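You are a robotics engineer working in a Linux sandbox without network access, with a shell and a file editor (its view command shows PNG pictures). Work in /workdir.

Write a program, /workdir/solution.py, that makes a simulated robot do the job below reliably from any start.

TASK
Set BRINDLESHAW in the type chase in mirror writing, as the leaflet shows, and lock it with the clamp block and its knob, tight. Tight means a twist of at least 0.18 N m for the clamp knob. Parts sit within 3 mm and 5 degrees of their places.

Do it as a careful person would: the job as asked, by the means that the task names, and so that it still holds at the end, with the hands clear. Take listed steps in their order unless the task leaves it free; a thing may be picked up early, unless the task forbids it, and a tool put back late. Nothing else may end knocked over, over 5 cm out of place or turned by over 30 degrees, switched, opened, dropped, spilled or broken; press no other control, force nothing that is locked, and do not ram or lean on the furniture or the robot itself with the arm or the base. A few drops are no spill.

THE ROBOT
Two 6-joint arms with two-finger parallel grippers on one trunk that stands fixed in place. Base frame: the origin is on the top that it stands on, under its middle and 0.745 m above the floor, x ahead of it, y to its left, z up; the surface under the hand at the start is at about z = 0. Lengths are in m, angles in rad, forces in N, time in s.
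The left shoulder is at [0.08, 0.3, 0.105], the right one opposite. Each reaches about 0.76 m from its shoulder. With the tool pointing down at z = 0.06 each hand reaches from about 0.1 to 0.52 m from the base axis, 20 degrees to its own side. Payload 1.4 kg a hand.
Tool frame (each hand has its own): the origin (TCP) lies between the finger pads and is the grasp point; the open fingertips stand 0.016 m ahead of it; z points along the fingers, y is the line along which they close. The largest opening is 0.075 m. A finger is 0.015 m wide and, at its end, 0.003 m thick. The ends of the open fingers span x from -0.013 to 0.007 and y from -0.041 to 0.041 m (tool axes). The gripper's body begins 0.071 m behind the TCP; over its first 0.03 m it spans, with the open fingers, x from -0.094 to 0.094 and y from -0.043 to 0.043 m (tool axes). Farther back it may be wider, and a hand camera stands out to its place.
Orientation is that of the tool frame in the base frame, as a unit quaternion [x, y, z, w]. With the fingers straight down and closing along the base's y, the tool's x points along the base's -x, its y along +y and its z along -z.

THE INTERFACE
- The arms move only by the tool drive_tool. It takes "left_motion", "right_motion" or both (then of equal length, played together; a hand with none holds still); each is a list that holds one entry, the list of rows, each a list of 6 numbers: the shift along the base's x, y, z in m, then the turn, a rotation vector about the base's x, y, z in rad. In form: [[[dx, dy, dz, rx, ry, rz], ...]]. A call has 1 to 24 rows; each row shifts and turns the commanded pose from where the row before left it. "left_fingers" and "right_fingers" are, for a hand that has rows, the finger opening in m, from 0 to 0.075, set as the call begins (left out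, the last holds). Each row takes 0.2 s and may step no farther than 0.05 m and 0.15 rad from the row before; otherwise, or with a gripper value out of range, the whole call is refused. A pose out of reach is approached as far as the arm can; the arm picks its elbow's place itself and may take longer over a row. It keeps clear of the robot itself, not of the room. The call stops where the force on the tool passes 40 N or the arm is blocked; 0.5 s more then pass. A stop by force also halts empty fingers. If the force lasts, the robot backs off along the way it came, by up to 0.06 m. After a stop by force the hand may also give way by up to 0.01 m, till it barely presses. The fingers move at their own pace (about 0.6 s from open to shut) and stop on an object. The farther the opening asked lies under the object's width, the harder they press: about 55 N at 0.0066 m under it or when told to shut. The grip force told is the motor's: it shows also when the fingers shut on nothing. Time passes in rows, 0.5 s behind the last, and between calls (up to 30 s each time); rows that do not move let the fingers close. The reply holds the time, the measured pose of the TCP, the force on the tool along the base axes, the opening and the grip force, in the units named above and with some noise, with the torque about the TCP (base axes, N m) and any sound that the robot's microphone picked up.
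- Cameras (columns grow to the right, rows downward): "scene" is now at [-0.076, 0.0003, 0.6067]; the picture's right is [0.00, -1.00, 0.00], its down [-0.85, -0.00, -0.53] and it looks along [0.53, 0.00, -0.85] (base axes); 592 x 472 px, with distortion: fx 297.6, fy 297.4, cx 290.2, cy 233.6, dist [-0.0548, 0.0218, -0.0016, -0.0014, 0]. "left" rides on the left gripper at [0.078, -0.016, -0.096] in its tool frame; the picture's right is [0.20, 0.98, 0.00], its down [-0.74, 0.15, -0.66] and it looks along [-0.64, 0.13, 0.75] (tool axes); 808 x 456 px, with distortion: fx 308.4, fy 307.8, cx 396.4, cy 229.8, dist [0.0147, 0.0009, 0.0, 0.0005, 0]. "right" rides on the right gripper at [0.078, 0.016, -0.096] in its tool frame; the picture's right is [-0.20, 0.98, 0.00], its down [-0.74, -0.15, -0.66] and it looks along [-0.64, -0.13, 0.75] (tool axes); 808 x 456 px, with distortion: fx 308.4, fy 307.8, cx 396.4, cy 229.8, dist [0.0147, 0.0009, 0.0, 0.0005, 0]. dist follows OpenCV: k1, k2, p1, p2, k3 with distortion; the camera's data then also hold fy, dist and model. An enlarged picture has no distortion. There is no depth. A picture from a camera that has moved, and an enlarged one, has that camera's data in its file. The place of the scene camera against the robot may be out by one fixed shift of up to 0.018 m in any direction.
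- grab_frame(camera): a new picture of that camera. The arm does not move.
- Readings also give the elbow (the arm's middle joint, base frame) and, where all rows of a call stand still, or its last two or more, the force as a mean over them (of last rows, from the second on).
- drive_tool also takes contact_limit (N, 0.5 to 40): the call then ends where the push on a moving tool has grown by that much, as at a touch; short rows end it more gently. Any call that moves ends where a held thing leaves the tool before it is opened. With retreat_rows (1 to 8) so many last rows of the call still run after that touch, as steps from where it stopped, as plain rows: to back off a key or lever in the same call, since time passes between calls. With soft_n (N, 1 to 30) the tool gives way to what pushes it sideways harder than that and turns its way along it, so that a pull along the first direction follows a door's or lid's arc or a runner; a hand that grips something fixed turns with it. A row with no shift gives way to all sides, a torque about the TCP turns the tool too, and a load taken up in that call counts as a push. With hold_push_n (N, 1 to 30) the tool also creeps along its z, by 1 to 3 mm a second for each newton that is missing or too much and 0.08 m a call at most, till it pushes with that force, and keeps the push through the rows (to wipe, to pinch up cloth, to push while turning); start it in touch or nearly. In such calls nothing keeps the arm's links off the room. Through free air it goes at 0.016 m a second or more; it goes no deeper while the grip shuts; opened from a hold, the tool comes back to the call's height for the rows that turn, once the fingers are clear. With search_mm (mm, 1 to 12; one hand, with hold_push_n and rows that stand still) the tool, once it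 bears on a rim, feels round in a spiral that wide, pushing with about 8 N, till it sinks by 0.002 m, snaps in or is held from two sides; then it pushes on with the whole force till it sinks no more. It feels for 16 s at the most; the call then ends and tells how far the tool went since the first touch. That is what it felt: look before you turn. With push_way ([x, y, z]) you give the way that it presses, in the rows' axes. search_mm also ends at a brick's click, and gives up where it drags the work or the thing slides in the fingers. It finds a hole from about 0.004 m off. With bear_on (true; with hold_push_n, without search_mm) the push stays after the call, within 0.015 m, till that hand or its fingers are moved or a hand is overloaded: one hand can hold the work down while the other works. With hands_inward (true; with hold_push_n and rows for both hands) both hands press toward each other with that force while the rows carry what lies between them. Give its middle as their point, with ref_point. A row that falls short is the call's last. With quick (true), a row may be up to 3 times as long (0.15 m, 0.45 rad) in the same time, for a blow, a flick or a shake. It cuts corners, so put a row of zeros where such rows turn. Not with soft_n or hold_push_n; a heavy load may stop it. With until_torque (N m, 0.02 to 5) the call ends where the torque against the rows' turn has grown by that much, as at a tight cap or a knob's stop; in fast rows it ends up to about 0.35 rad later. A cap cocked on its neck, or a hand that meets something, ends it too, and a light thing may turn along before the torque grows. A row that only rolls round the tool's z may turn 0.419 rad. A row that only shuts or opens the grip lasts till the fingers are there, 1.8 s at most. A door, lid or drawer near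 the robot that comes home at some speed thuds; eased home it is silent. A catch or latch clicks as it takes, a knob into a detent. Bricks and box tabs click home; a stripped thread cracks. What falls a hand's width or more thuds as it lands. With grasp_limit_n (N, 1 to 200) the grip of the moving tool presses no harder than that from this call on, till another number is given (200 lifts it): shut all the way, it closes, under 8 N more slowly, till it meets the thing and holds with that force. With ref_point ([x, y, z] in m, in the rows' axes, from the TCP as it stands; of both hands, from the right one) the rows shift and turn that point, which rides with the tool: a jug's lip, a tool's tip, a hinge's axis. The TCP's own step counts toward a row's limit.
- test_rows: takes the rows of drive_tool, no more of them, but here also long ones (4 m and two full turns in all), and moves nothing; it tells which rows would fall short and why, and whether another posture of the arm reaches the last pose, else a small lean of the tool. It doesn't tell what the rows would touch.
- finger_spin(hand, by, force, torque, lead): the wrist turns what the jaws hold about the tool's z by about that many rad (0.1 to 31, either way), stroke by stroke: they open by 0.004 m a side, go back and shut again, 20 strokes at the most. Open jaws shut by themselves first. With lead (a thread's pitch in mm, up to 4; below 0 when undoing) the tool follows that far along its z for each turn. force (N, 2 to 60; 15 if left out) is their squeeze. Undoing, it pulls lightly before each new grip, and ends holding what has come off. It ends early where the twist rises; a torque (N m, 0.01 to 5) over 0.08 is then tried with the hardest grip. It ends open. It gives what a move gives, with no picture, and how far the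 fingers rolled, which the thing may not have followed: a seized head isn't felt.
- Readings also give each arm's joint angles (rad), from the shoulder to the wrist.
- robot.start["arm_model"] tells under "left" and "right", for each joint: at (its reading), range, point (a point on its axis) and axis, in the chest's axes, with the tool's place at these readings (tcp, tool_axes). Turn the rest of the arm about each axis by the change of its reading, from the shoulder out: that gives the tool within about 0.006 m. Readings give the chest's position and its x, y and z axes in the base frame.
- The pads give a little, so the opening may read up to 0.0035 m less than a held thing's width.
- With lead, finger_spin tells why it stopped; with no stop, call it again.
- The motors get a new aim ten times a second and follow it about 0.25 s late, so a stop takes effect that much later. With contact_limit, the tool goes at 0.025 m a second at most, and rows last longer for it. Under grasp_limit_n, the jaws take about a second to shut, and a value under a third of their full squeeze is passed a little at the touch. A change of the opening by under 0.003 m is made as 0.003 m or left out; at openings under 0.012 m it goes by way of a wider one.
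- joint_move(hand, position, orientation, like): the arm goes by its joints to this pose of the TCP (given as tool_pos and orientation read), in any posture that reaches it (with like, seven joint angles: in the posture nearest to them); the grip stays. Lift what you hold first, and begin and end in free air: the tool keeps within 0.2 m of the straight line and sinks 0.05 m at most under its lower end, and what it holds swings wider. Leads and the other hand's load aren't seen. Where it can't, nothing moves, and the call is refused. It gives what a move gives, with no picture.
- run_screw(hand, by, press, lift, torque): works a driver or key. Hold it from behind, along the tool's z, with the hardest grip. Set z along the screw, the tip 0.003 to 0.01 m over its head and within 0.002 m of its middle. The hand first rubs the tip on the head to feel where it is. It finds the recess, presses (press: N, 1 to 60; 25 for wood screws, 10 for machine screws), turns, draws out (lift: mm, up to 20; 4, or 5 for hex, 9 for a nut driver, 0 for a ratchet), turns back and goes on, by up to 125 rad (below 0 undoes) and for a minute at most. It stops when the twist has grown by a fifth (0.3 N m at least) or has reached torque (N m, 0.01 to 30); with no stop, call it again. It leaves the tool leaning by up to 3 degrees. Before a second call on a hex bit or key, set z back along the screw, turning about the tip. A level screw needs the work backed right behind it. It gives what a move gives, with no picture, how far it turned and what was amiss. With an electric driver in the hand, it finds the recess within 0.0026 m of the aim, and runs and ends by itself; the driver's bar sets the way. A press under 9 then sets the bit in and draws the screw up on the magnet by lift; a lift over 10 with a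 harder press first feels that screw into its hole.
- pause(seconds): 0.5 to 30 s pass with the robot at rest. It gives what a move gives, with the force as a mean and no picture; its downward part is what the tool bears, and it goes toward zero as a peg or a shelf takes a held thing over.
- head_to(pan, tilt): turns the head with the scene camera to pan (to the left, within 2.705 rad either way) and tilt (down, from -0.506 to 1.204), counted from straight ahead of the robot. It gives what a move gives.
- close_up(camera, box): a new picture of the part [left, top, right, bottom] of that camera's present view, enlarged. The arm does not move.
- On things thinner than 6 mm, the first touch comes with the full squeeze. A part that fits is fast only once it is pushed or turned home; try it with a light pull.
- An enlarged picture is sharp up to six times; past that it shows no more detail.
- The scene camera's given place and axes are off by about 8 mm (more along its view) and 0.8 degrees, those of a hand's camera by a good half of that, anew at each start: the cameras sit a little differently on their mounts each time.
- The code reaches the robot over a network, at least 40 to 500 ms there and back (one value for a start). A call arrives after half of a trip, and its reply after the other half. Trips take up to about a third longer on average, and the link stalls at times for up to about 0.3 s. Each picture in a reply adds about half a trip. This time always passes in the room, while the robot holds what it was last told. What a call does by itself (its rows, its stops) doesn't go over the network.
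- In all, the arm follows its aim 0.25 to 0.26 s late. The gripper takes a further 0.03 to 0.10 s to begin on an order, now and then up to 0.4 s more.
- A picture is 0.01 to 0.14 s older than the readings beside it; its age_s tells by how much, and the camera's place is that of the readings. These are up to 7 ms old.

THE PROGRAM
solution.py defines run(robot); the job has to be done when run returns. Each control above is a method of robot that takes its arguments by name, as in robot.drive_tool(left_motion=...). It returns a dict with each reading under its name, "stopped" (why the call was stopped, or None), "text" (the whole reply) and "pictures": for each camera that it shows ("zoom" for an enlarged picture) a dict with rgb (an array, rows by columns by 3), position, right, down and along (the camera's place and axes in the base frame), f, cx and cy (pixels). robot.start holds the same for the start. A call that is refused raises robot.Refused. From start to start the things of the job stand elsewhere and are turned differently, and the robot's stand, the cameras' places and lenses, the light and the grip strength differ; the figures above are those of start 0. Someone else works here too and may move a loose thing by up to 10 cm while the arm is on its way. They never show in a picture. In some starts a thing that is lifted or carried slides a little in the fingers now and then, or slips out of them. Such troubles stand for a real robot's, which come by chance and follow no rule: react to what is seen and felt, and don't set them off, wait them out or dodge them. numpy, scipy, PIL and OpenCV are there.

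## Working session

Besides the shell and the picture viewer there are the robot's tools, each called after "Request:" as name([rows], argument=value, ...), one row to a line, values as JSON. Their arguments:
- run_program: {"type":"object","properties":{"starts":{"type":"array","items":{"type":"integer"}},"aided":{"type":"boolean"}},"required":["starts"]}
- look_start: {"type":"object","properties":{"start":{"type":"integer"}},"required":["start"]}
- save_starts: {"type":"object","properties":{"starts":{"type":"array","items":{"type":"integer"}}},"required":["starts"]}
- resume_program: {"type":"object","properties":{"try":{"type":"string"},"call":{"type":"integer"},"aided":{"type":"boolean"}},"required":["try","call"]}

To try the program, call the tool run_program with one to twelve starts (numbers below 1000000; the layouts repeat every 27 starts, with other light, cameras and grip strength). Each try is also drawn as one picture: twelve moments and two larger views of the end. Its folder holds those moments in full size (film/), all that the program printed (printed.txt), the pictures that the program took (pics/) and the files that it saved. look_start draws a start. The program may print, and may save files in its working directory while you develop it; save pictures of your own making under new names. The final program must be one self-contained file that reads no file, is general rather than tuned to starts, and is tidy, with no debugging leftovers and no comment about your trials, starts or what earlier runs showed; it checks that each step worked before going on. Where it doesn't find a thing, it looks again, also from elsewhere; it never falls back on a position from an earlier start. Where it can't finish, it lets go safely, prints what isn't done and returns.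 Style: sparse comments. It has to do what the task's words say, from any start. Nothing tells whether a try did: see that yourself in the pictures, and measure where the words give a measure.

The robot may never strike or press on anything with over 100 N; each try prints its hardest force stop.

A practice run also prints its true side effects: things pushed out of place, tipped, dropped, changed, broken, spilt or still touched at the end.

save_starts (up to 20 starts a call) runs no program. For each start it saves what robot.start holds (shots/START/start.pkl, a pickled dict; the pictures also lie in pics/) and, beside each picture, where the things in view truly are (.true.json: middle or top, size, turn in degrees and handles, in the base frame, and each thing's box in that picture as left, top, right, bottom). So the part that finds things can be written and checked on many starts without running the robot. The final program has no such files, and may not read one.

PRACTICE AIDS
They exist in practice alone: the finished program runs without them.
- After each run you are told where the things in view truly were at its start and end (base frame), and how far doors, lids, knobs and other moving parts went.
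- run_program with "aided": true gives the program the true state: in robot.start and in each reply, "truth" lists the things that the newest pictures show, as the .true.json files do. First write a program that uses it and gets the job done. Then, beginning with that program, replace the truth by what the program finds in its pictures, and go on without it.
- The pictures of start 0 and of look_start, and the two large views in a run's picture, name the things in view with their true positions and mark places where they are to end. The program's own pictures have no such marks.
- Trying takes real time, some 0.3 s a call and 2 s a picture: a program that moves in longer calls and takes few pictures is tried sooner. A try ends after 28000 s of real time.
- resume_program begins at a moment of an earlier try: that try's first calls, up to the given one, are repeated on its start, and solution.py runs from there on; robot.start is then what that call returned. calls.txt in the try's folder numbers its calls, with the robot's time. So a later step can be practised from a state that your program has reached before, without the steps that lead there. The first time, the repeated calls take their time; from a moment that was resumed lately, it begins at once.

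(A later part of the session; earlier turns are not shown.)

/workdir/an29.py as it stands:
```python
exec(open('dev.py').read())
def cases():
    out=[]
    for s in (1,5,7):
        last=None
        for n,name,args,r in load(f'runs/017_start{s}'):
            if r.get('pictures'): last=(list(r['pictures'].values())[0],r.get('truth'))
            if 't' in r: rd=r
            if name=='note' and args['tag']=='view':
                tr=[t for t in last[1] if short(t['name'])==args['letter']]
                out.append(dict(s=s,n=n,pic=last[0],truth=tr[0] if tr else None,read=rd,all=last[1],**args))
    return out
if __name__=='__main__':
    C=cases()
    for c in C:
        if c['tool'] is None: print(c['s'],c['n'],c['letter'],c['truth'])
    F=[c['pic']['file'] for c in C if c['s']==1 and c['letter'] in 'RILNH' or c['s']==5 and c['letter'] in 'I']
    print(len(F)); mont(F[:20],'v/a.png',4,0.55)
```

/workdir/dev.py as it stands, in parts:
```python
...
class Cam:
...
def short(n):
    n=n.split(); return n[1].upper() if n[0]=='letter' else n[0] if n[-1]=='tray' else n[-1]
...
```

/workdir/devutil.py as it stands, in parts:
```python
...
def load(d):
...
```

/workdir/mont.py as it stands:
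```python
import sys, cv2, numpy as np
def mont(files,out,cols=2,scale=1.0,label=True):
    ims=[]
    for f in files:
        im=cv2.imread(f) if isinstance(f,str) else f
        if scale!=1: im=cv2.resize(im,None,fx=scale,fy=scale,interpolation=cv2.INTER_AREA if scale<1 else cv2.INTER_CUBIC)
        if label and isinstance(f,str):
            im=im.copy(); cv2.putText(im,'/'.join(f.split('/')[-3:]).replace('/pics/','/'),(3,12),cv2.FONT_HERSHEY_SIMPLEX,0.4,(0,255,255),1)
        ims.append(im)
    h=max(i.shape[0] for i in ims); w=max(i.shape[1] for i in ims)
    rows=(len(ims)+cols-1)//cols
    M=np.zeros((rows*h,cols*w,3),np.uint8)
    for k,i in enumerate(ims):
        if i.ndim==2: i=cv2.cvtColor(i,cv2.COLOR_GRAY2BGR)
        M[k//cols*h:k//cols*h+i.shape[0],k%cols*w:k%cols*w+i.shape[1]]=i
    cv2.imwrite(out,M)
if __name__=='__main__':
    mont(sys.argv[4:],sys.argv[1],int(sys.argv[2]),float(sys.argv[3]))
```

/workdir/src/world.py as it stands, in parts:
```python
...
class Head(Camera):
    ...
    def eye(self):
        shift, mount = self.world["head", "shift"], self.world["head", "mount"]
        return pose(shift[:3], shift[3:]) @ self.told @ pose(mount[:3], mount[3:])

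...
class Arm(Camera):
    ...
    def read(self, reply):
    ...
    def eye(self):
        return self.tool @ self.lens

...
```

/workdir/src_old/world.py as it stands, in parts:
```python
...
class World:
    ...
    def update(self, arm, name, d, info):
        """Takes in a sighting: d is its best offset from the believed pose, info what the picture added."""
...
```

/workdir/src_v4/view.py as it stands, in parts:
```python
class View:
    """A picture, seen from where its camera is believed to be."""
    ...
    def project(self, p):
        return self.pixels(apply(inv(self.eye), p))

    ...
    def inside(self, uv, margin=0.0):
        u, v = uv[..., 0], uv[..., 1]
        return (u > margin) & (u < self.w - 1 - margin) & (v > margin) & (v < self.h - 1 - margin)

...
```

View /workdir/v/f_019_start2.png

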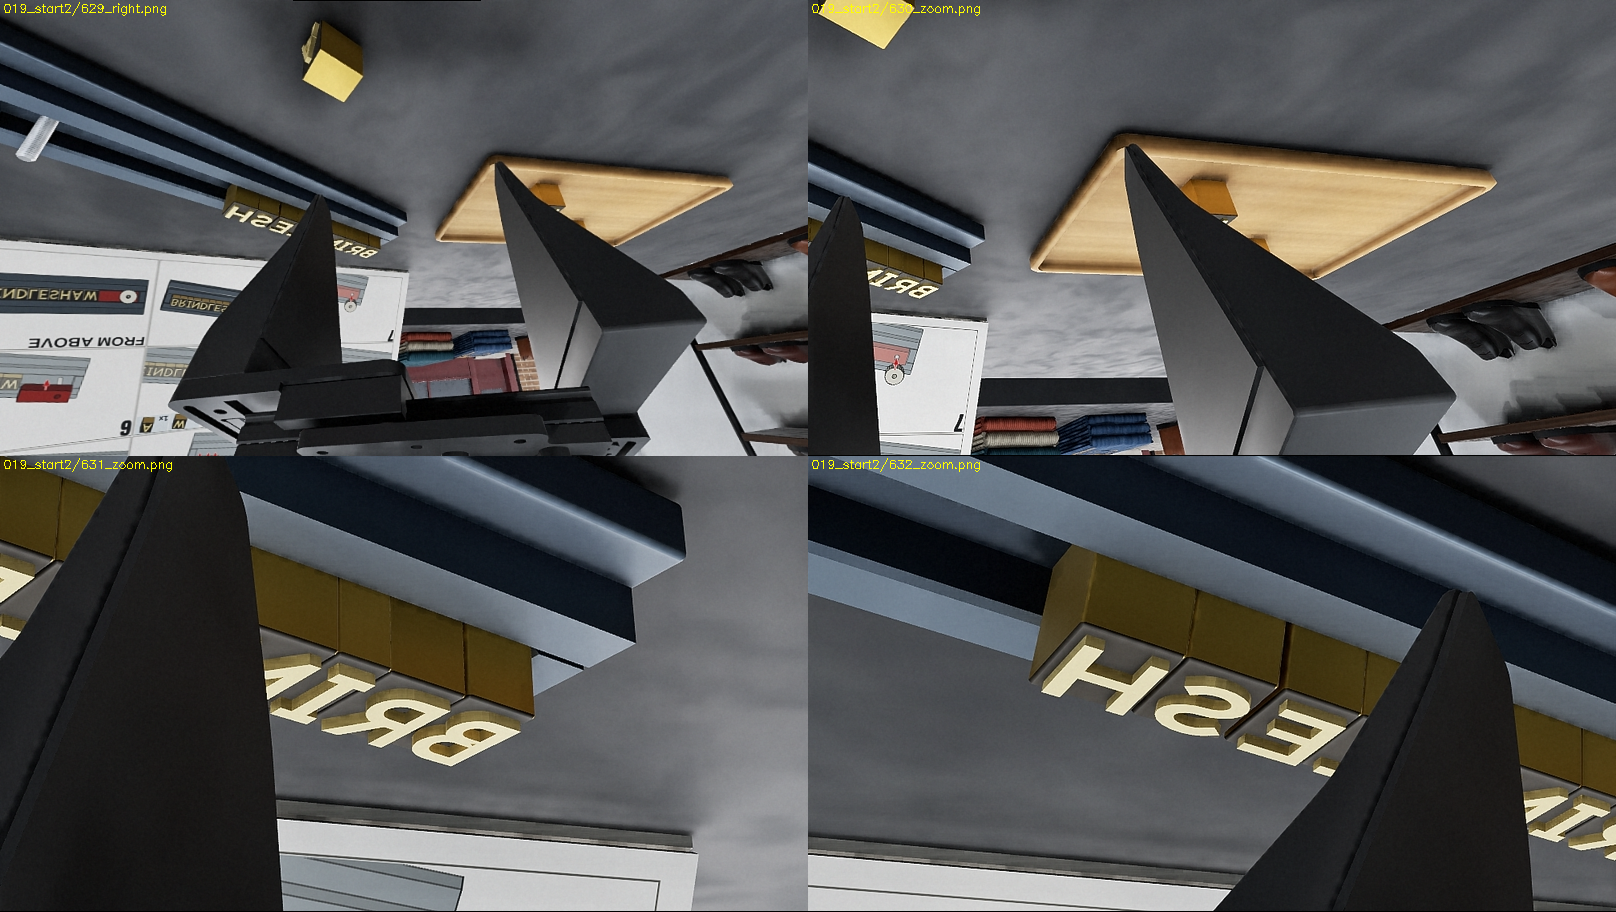

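View /workdir/v/f_020_start9.png

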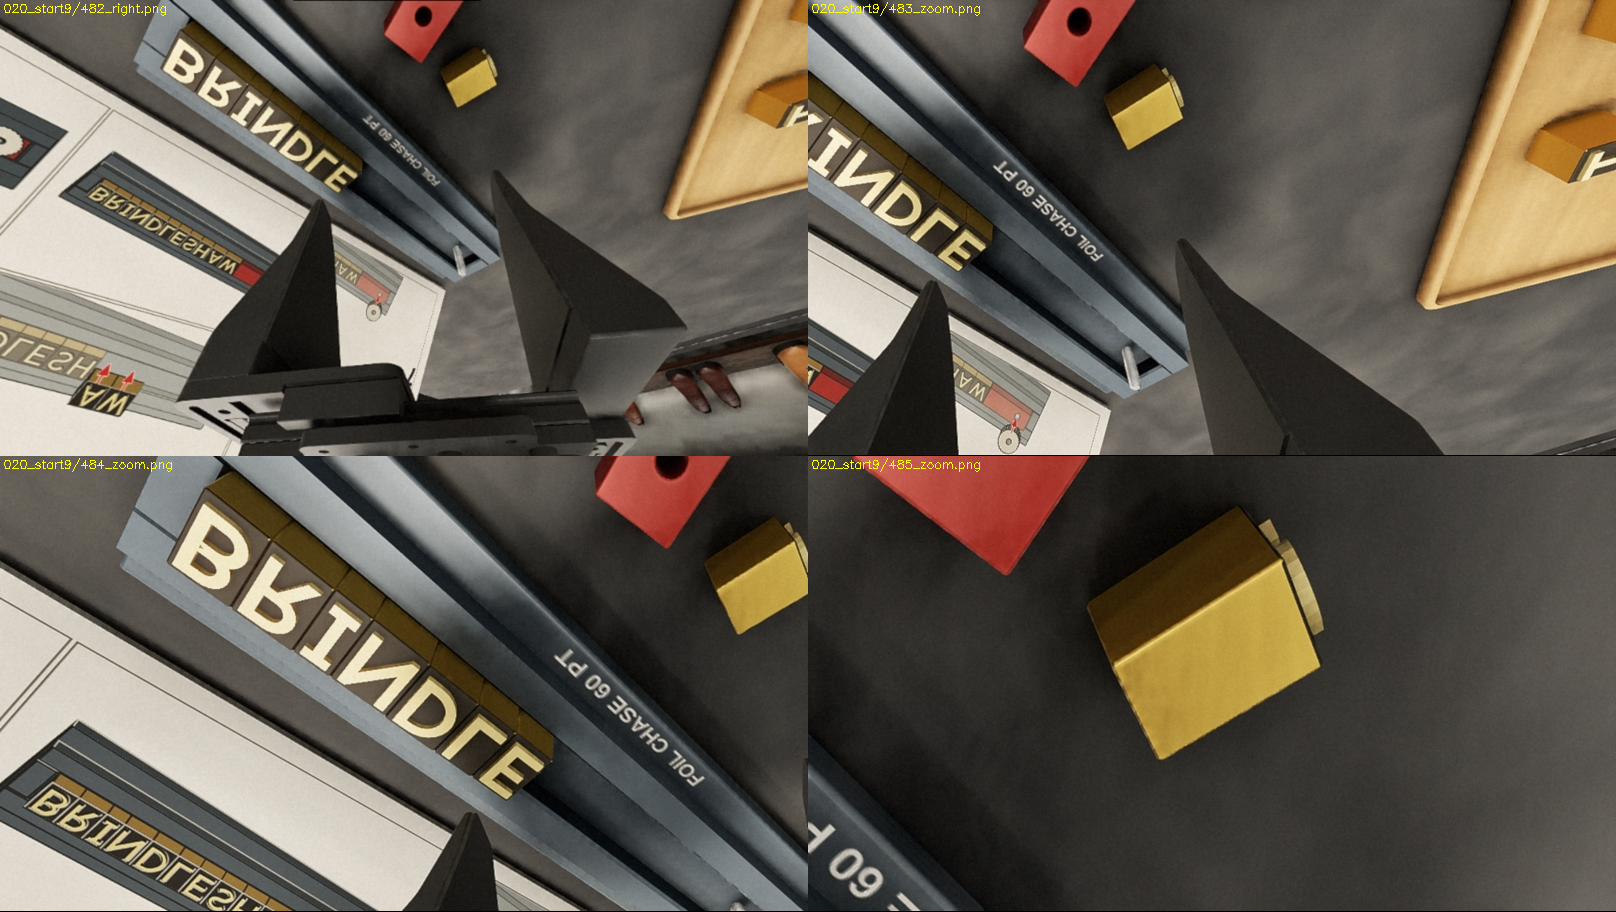

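View /workdir/v/f_020_start13.png

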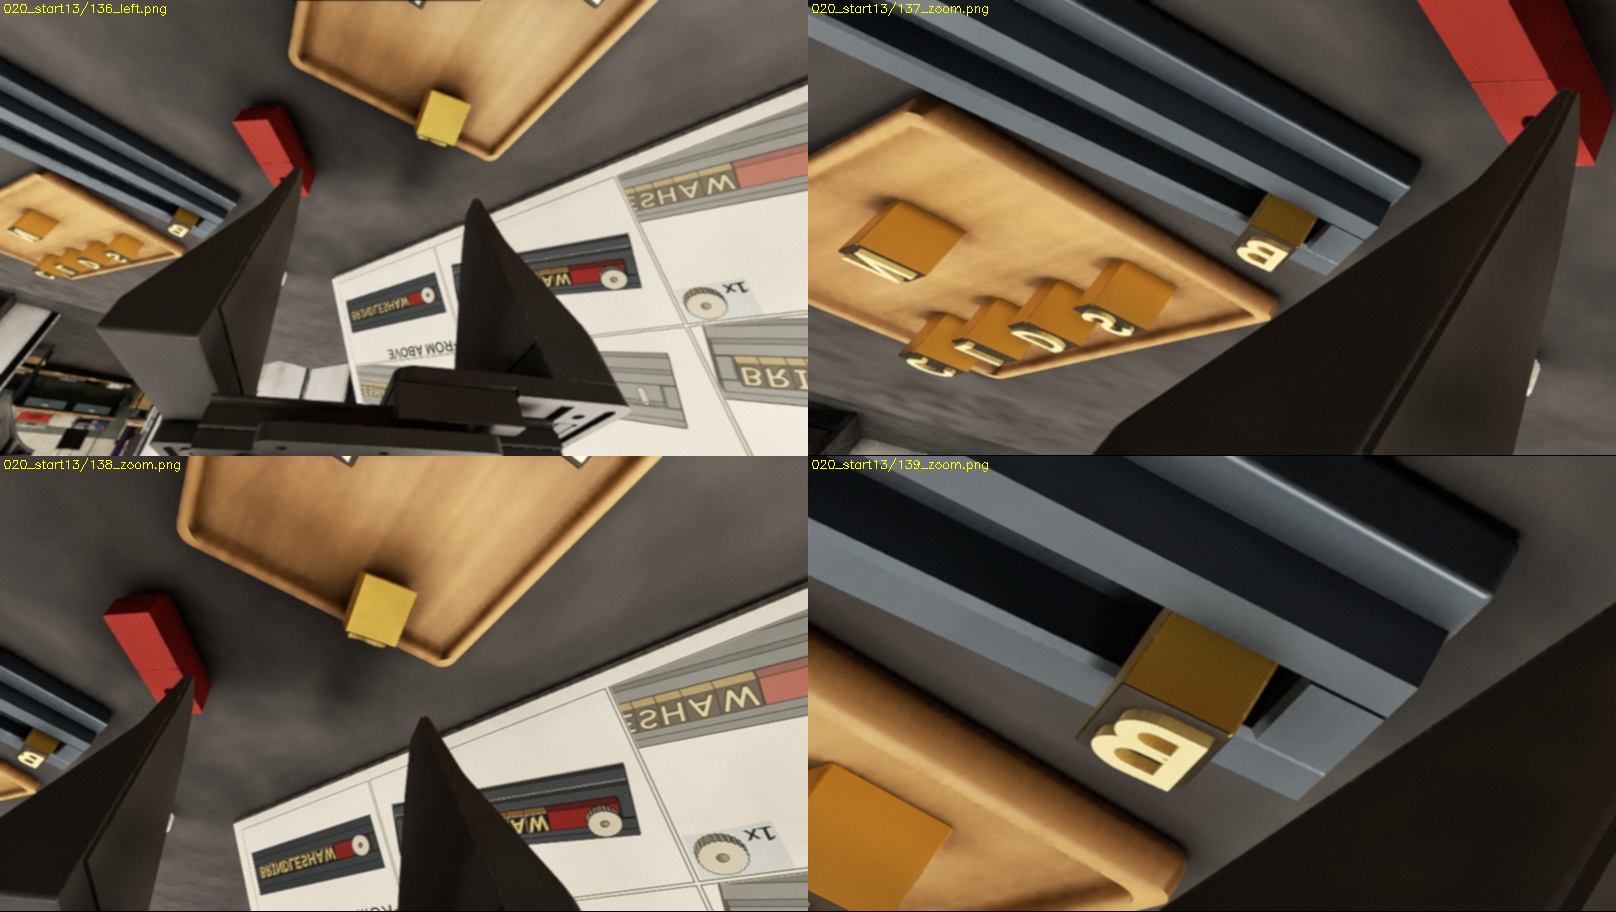

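View /workdir/v/f_020_start17.png

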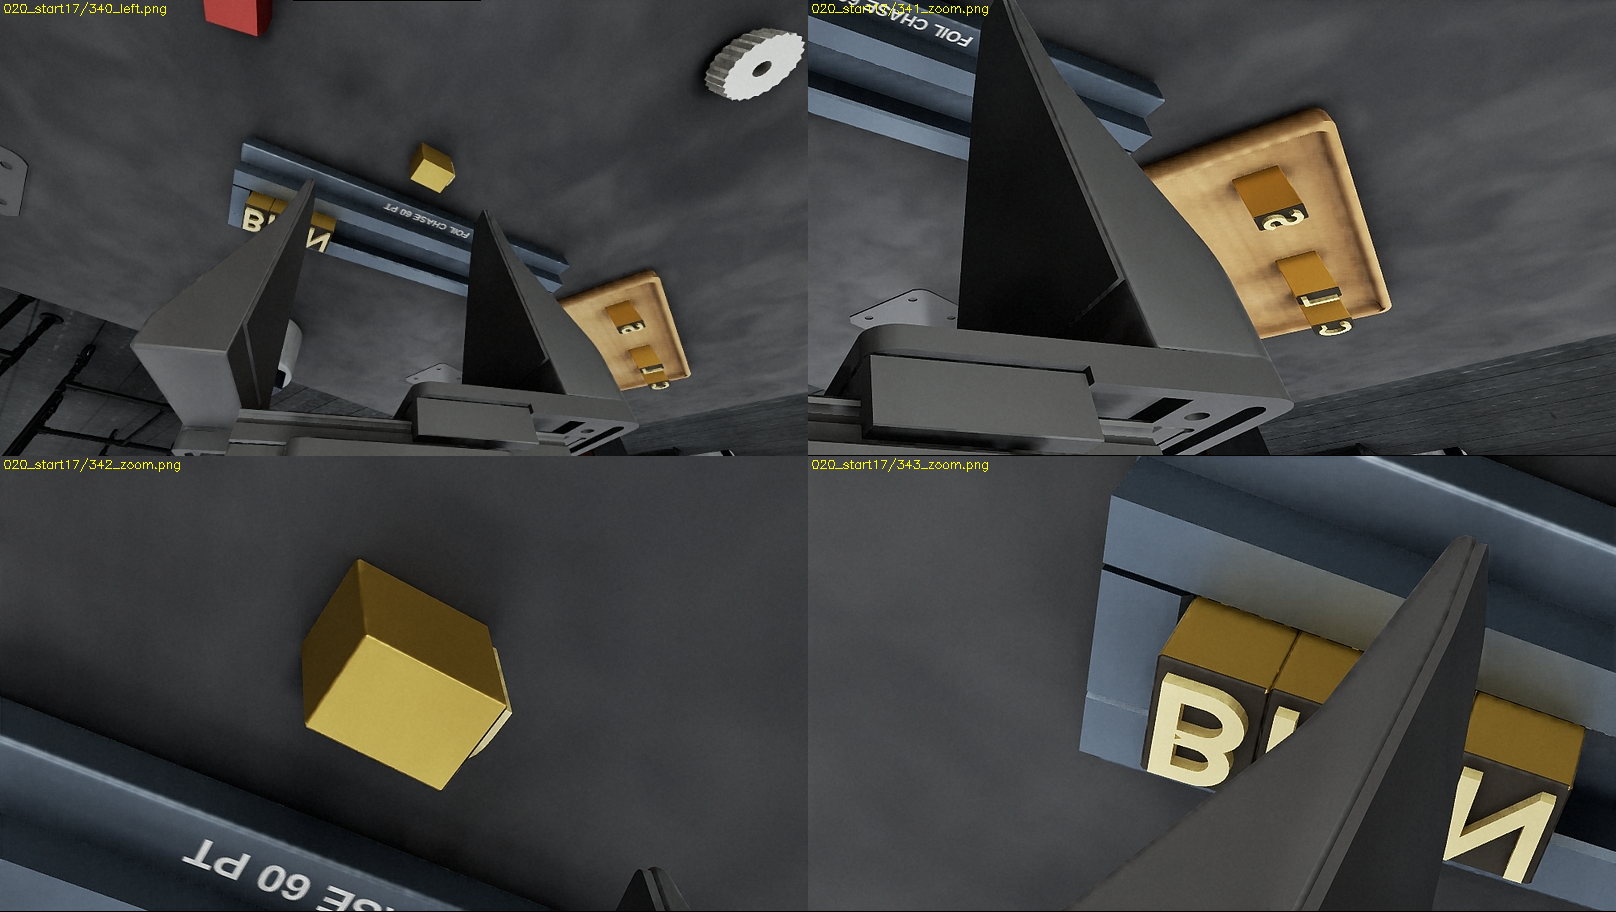

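```bash
cd /workdir && cat > an43.py <<'E'
exec(open('dev.py').read())
import sys
from an29 import cases
def real():
    out=[]
    for d,n0,L in (('019_start2',574,'A'),('020_start9',435,'S'),('020_start13',114,'R'),('020_start17',300,'D')):
        last=None;rd=None
        for n,name,args,r in load('runs/'+d):
            if 't' in r: rd=r
            if n0<n<n0+260 and r.get('pictures'):
                tr=[t for t in r.get('truth') or [] if short(t['name'])==L]
                if tr:
                    c,p=list(r['pictures'].items())[0]
                    out.append(dict(s=d,n=n,pic=p,truth=tr[0],letter=L,read=rd,cam=args['camera'],kind=c,all=r['truth']))
    return out
if __name__=='__main__':
    R=real(); print(len(R)); 
    seen=set()
    for c in R:
        if c['s'] not in seen: seen.add(c['s']); print(c['truth'])
    ims=[]
    for c in R:
        im=cv2.imread(c['pic']['file']); b=np.array(c['truth']['box'] if 'box' in c['truth'] else list(c['truth']['boxes'].values())[0],float)
        m=(b[:2]+b[2:])/2; h=max(b[2]-b[0],b[3]-b[1])*0.9+3
        M=np.array([[50/h,0,50-m[0]*50/h],[0,50/h,50-m[1]*50/h]])
        t=cv2.warpAffine(im,M,(100,100)); cv2.putText(t,f"{c['n']}{c['cam'][0]}{c['kind'][0]}",(1,9),0,0.35,(0,255,255),1); ims.append(t)
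    mont(ims[:192],'v/a.png',16)
E
OMP_NUM_THREADS=1 python3 an43.py
```

```text
670
{'name': 'letter a type', 'centre': [0.22, -0.178, 0.011], 'size': [0.018, 0.021, 0.023], 'yaw': -22.0, 'tilt': 90, 'foot_top_z': [0.0, 0.021]}
{'name': 'letter s type', 'centre': [0.338, -0.121, 0.011], 'size': [0.014, 0.021, 0.023], 'yaw': -102.0, 'tilt': 90, 'foot_top_z': [0.0, 0.021]}
{'name': 'letter r type', 'centre': [0.342, 0.324, 0.015], 'size': [0.014, 0.021, 0.023], 'yaw': -63.0, 'tilt': 63, 'foot_top_z': [0.004, 0.027]}
{'name': 'letter d type', 'centre': [0.272, 0.017, 0.011], 'size': [0.015, 0.021, 0.023], 'yaw': 15.0, 'tilt': 90, 'foot_top_z': [0.0, 0.021]}Traceback (most recent call last):
  File "/workdir/an43.py", line 23, in <module>
    im=cv2.imread(c['pic']['file']); b=np.array(c['truth']['box'] if 'box' in c['truth'] else list(c['truth']['boxes'].values())[0],float)
                                                                                                   ~~~~~~~~~~^^^^^^^^^
KeyError: 'boxes'
```

```bash
cd /workdir && cat > an43.py <<'E'
exec(open('dev.py').read())
import sys
from an29 import cases
def real():
    out=[]
    for d,n0,L in (('019_start2',574,'A'),('020_start9',435,'S'),('020_start13',114,'R'),('020_start17',300,'D')):
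        last=None;rd=None
        for n,name,args,r in load('runs/'+d):
            if 't' in r: rd=r
            if n0<n<n0+260 and r.get('pictures'):
                tr=[t for t in r.get('truth') or [] if short(t['name'])==L]
                if tr:
                    c,p=list(r['pictures'].items())[0]
                    p.update(read=rd,cam=args['camera'])
                    v=View(p,Cam(p)); uv=v.project(np.array(tr[0]['centre']))
                    if v.inside(uv,5) and (c!='zoom' or 0):
                        out.append(dict(s=d,n=n,pic=p,truth=tr[0],letter=L,read=rd,cam=args['camera'],kind=c,all=r['truth'],uv=uv,px=v.f[0]/np.linalg.norm(v.eye[:3,3]-tr[0]['centre'])))
    return out
if __name__=='__main__':
    R=real(); print(len(R)); 
    ims=[]
    for c in R:
        im=cv2.imread(c['pic']['file']); m=c['uv']; h=c['px']*0.04
        M=np.array([[50/h,0,50-m[0]*50/h],[0,50/h,50-m[1]*50/h]])
        t=cv2.warpAffine(im,M,(100,100)); cv2.putText(t,f"{c['n']}{c['cam'][0]}{c['kind'][0]}",(1,9),0,0.35,(0,255,255),1); ims.append(t)
    mont(ims[:192],'v/a.png',16)
E
OMP_NUM_THREADS=1 python3 an43.py
```

```text
139
```

View /workdir/v/a.png

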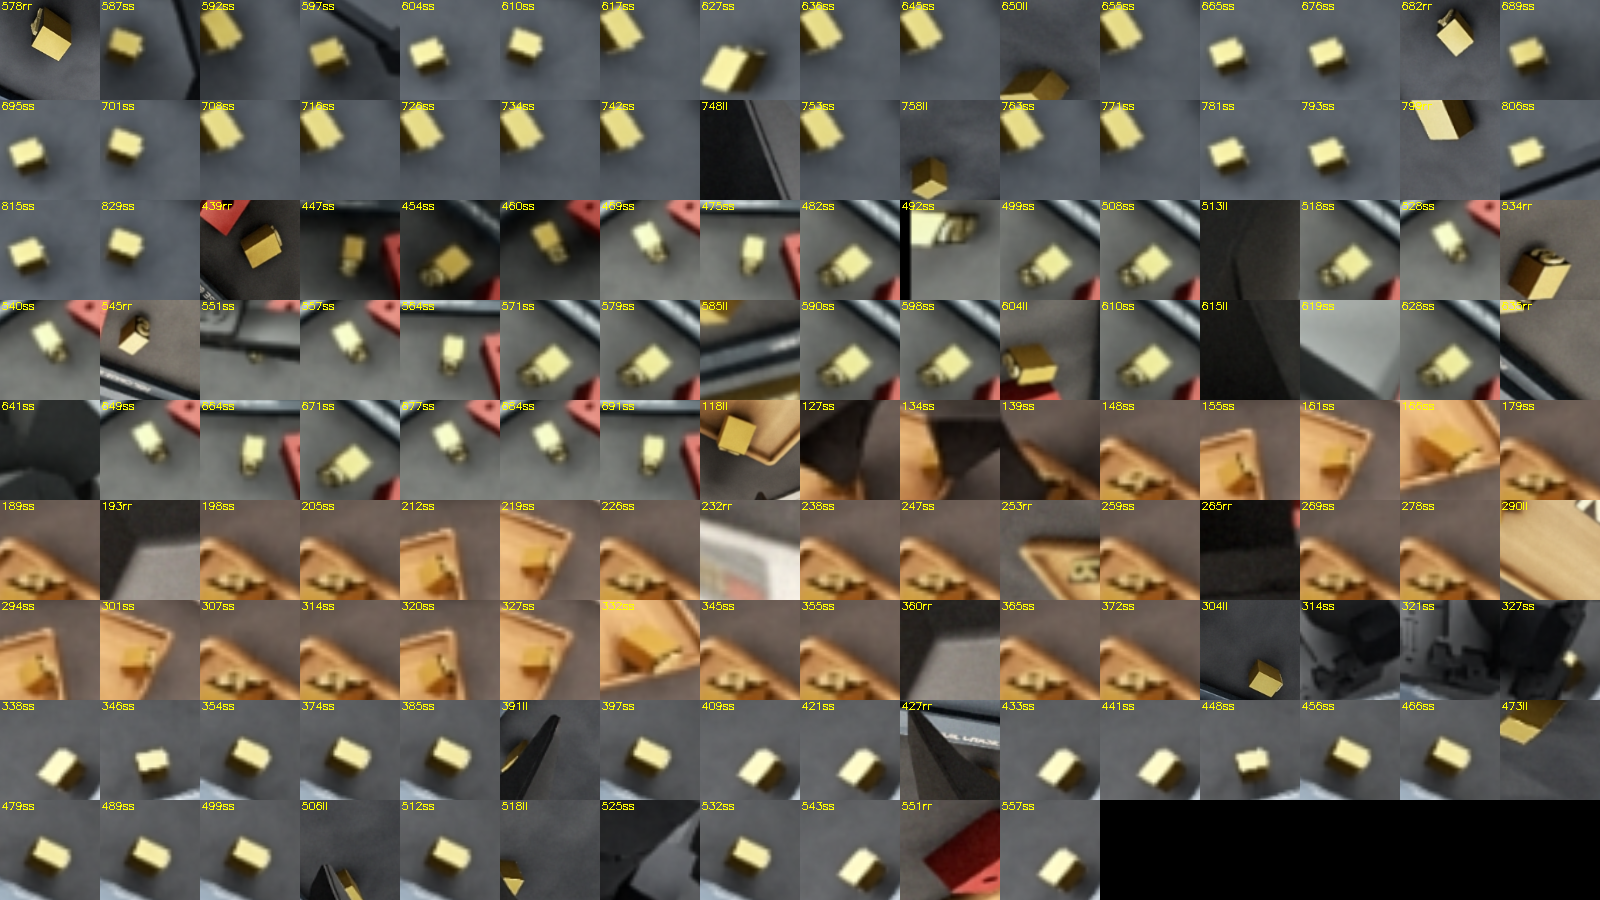

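```bash
cd /workdir && cat > an44.py <<'E'
exec(open('dev.py').read())
from an43 import real
from an29 import cases
R=real(); C=cases()
pick=[c['pic'] for c in R if (c['s'],c['n']) in [('020_start13',118),('020_start13',155),('020_start13',148),('020_start9',439),('020_start9',469),('019_start2',682)]]
print([(c['s'],c['n'],c['letter'],c['truth'] and c['truth'].get('tilt')) for c in C][:80])
ims=[]
for p in pick:
    rgb=cv2.GaussianBlur(np.float32(p['rgb']),(0,0),1)
    f=rgb@np.float32((-0.5,1,-0.5))/(rgb.sum(2)+40)
    a=cv2.imread(p['file']); b=cv2.applyColorMap(np.uint8(np.clip(f/0.08,0,1)*255),cv2.COLORMAP_INFERNO)
    ims+=[a,b]
mont(ims,'v/a.png',4,0.6)
E
OMP_NUM_THREADS=1 python3 an44.py
```

```text
[(1, 97, 'B', 0), (1, 111, 'R', 90), (1, 116, 'R', 90), (1, 134, 'I', 90), (1, 136, 'I', 90), (1, 140, 'I', 90), (1, 146, 'I', 90), (1, 162, 'N', 90), (1, 164, 'N', 90), (1, 166, 'N', 90), (1, 172, 'N', 90), (1, 187, 'D', 0), (1, 189, 'D', 0), (1, 191, 'D', 0), (1, 197, 'D', 0), (1, 216, 'L', 90), (1, 218, 'L', 90), (1, 220, 'L', 90), (1, 226, 'L', 90), (1, 246, 'H', 90), (1, 248, 'H', 90), (1, 251, 'H', 90), (1, 257, 'H', 90), (5, 95, 'B', 0), (5, 100, 'B', 0), (5, 117, 'R', 90), (5, 119, 'R', 90), (5, 121, 'R', 90), (5, 127, 'R', 90), (5, 140, 'I', 90), (5, 142, 'I', 90), (5, 145, 'I', 90), (5, 151, 'I', 90), (5, 164, 'N', 90), (5, 166, 'N', 90), (5, 168, 'N', 90), (5, 174, 'N', 90), (5, 188, 'D', 0), (5, 191, 'D', 0), (5, 195, 'D', 0), (5, 201, 'D', 0), (5, 216, 'L', 90), (5, 218, 'L', 90), (5, 220, 'L', 90), (5, 226, 'L', 90), (5, 242, 'E', 90), (5, 244, 'E', 90), (5, 246, 'E', 90), (5, 251, 'E', 90), (5, 267, 'H', 90), (5, 269, 'H', 90), (5, 271, 'H', 90), (5, 277, 'H', 90), (7, 90, 'B', 0), (7, 96, 'B', 0), (7, 116, 'R', 90), (7, 118, 'R', 90), (7, 120, 'R', 90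), (7, 126, 'R', 90), (7, 142, 'I', 90), (7, 144, 'I', 90), (7, 147, 'I', 90), (7, 153, 'I', 90), (7, 167, 'N', 90), (7, 169, 'N', 90), (7, 171, 'N', 90), (7, 177, 'N', 90), (7, 191, 'D', 0), (7, 193, 'D', 0), (7, 195, 'D', 0), (7, 201, 'D', 0), (7, 223, 'L', 90), (7, 239, 'E', 90), (7, 245, 'E', 90), (7, 258, 'H', 90), (7, 260, 'H', 90), (7, 262, 'H', 90), (7, 267, 'H', 90)]
```

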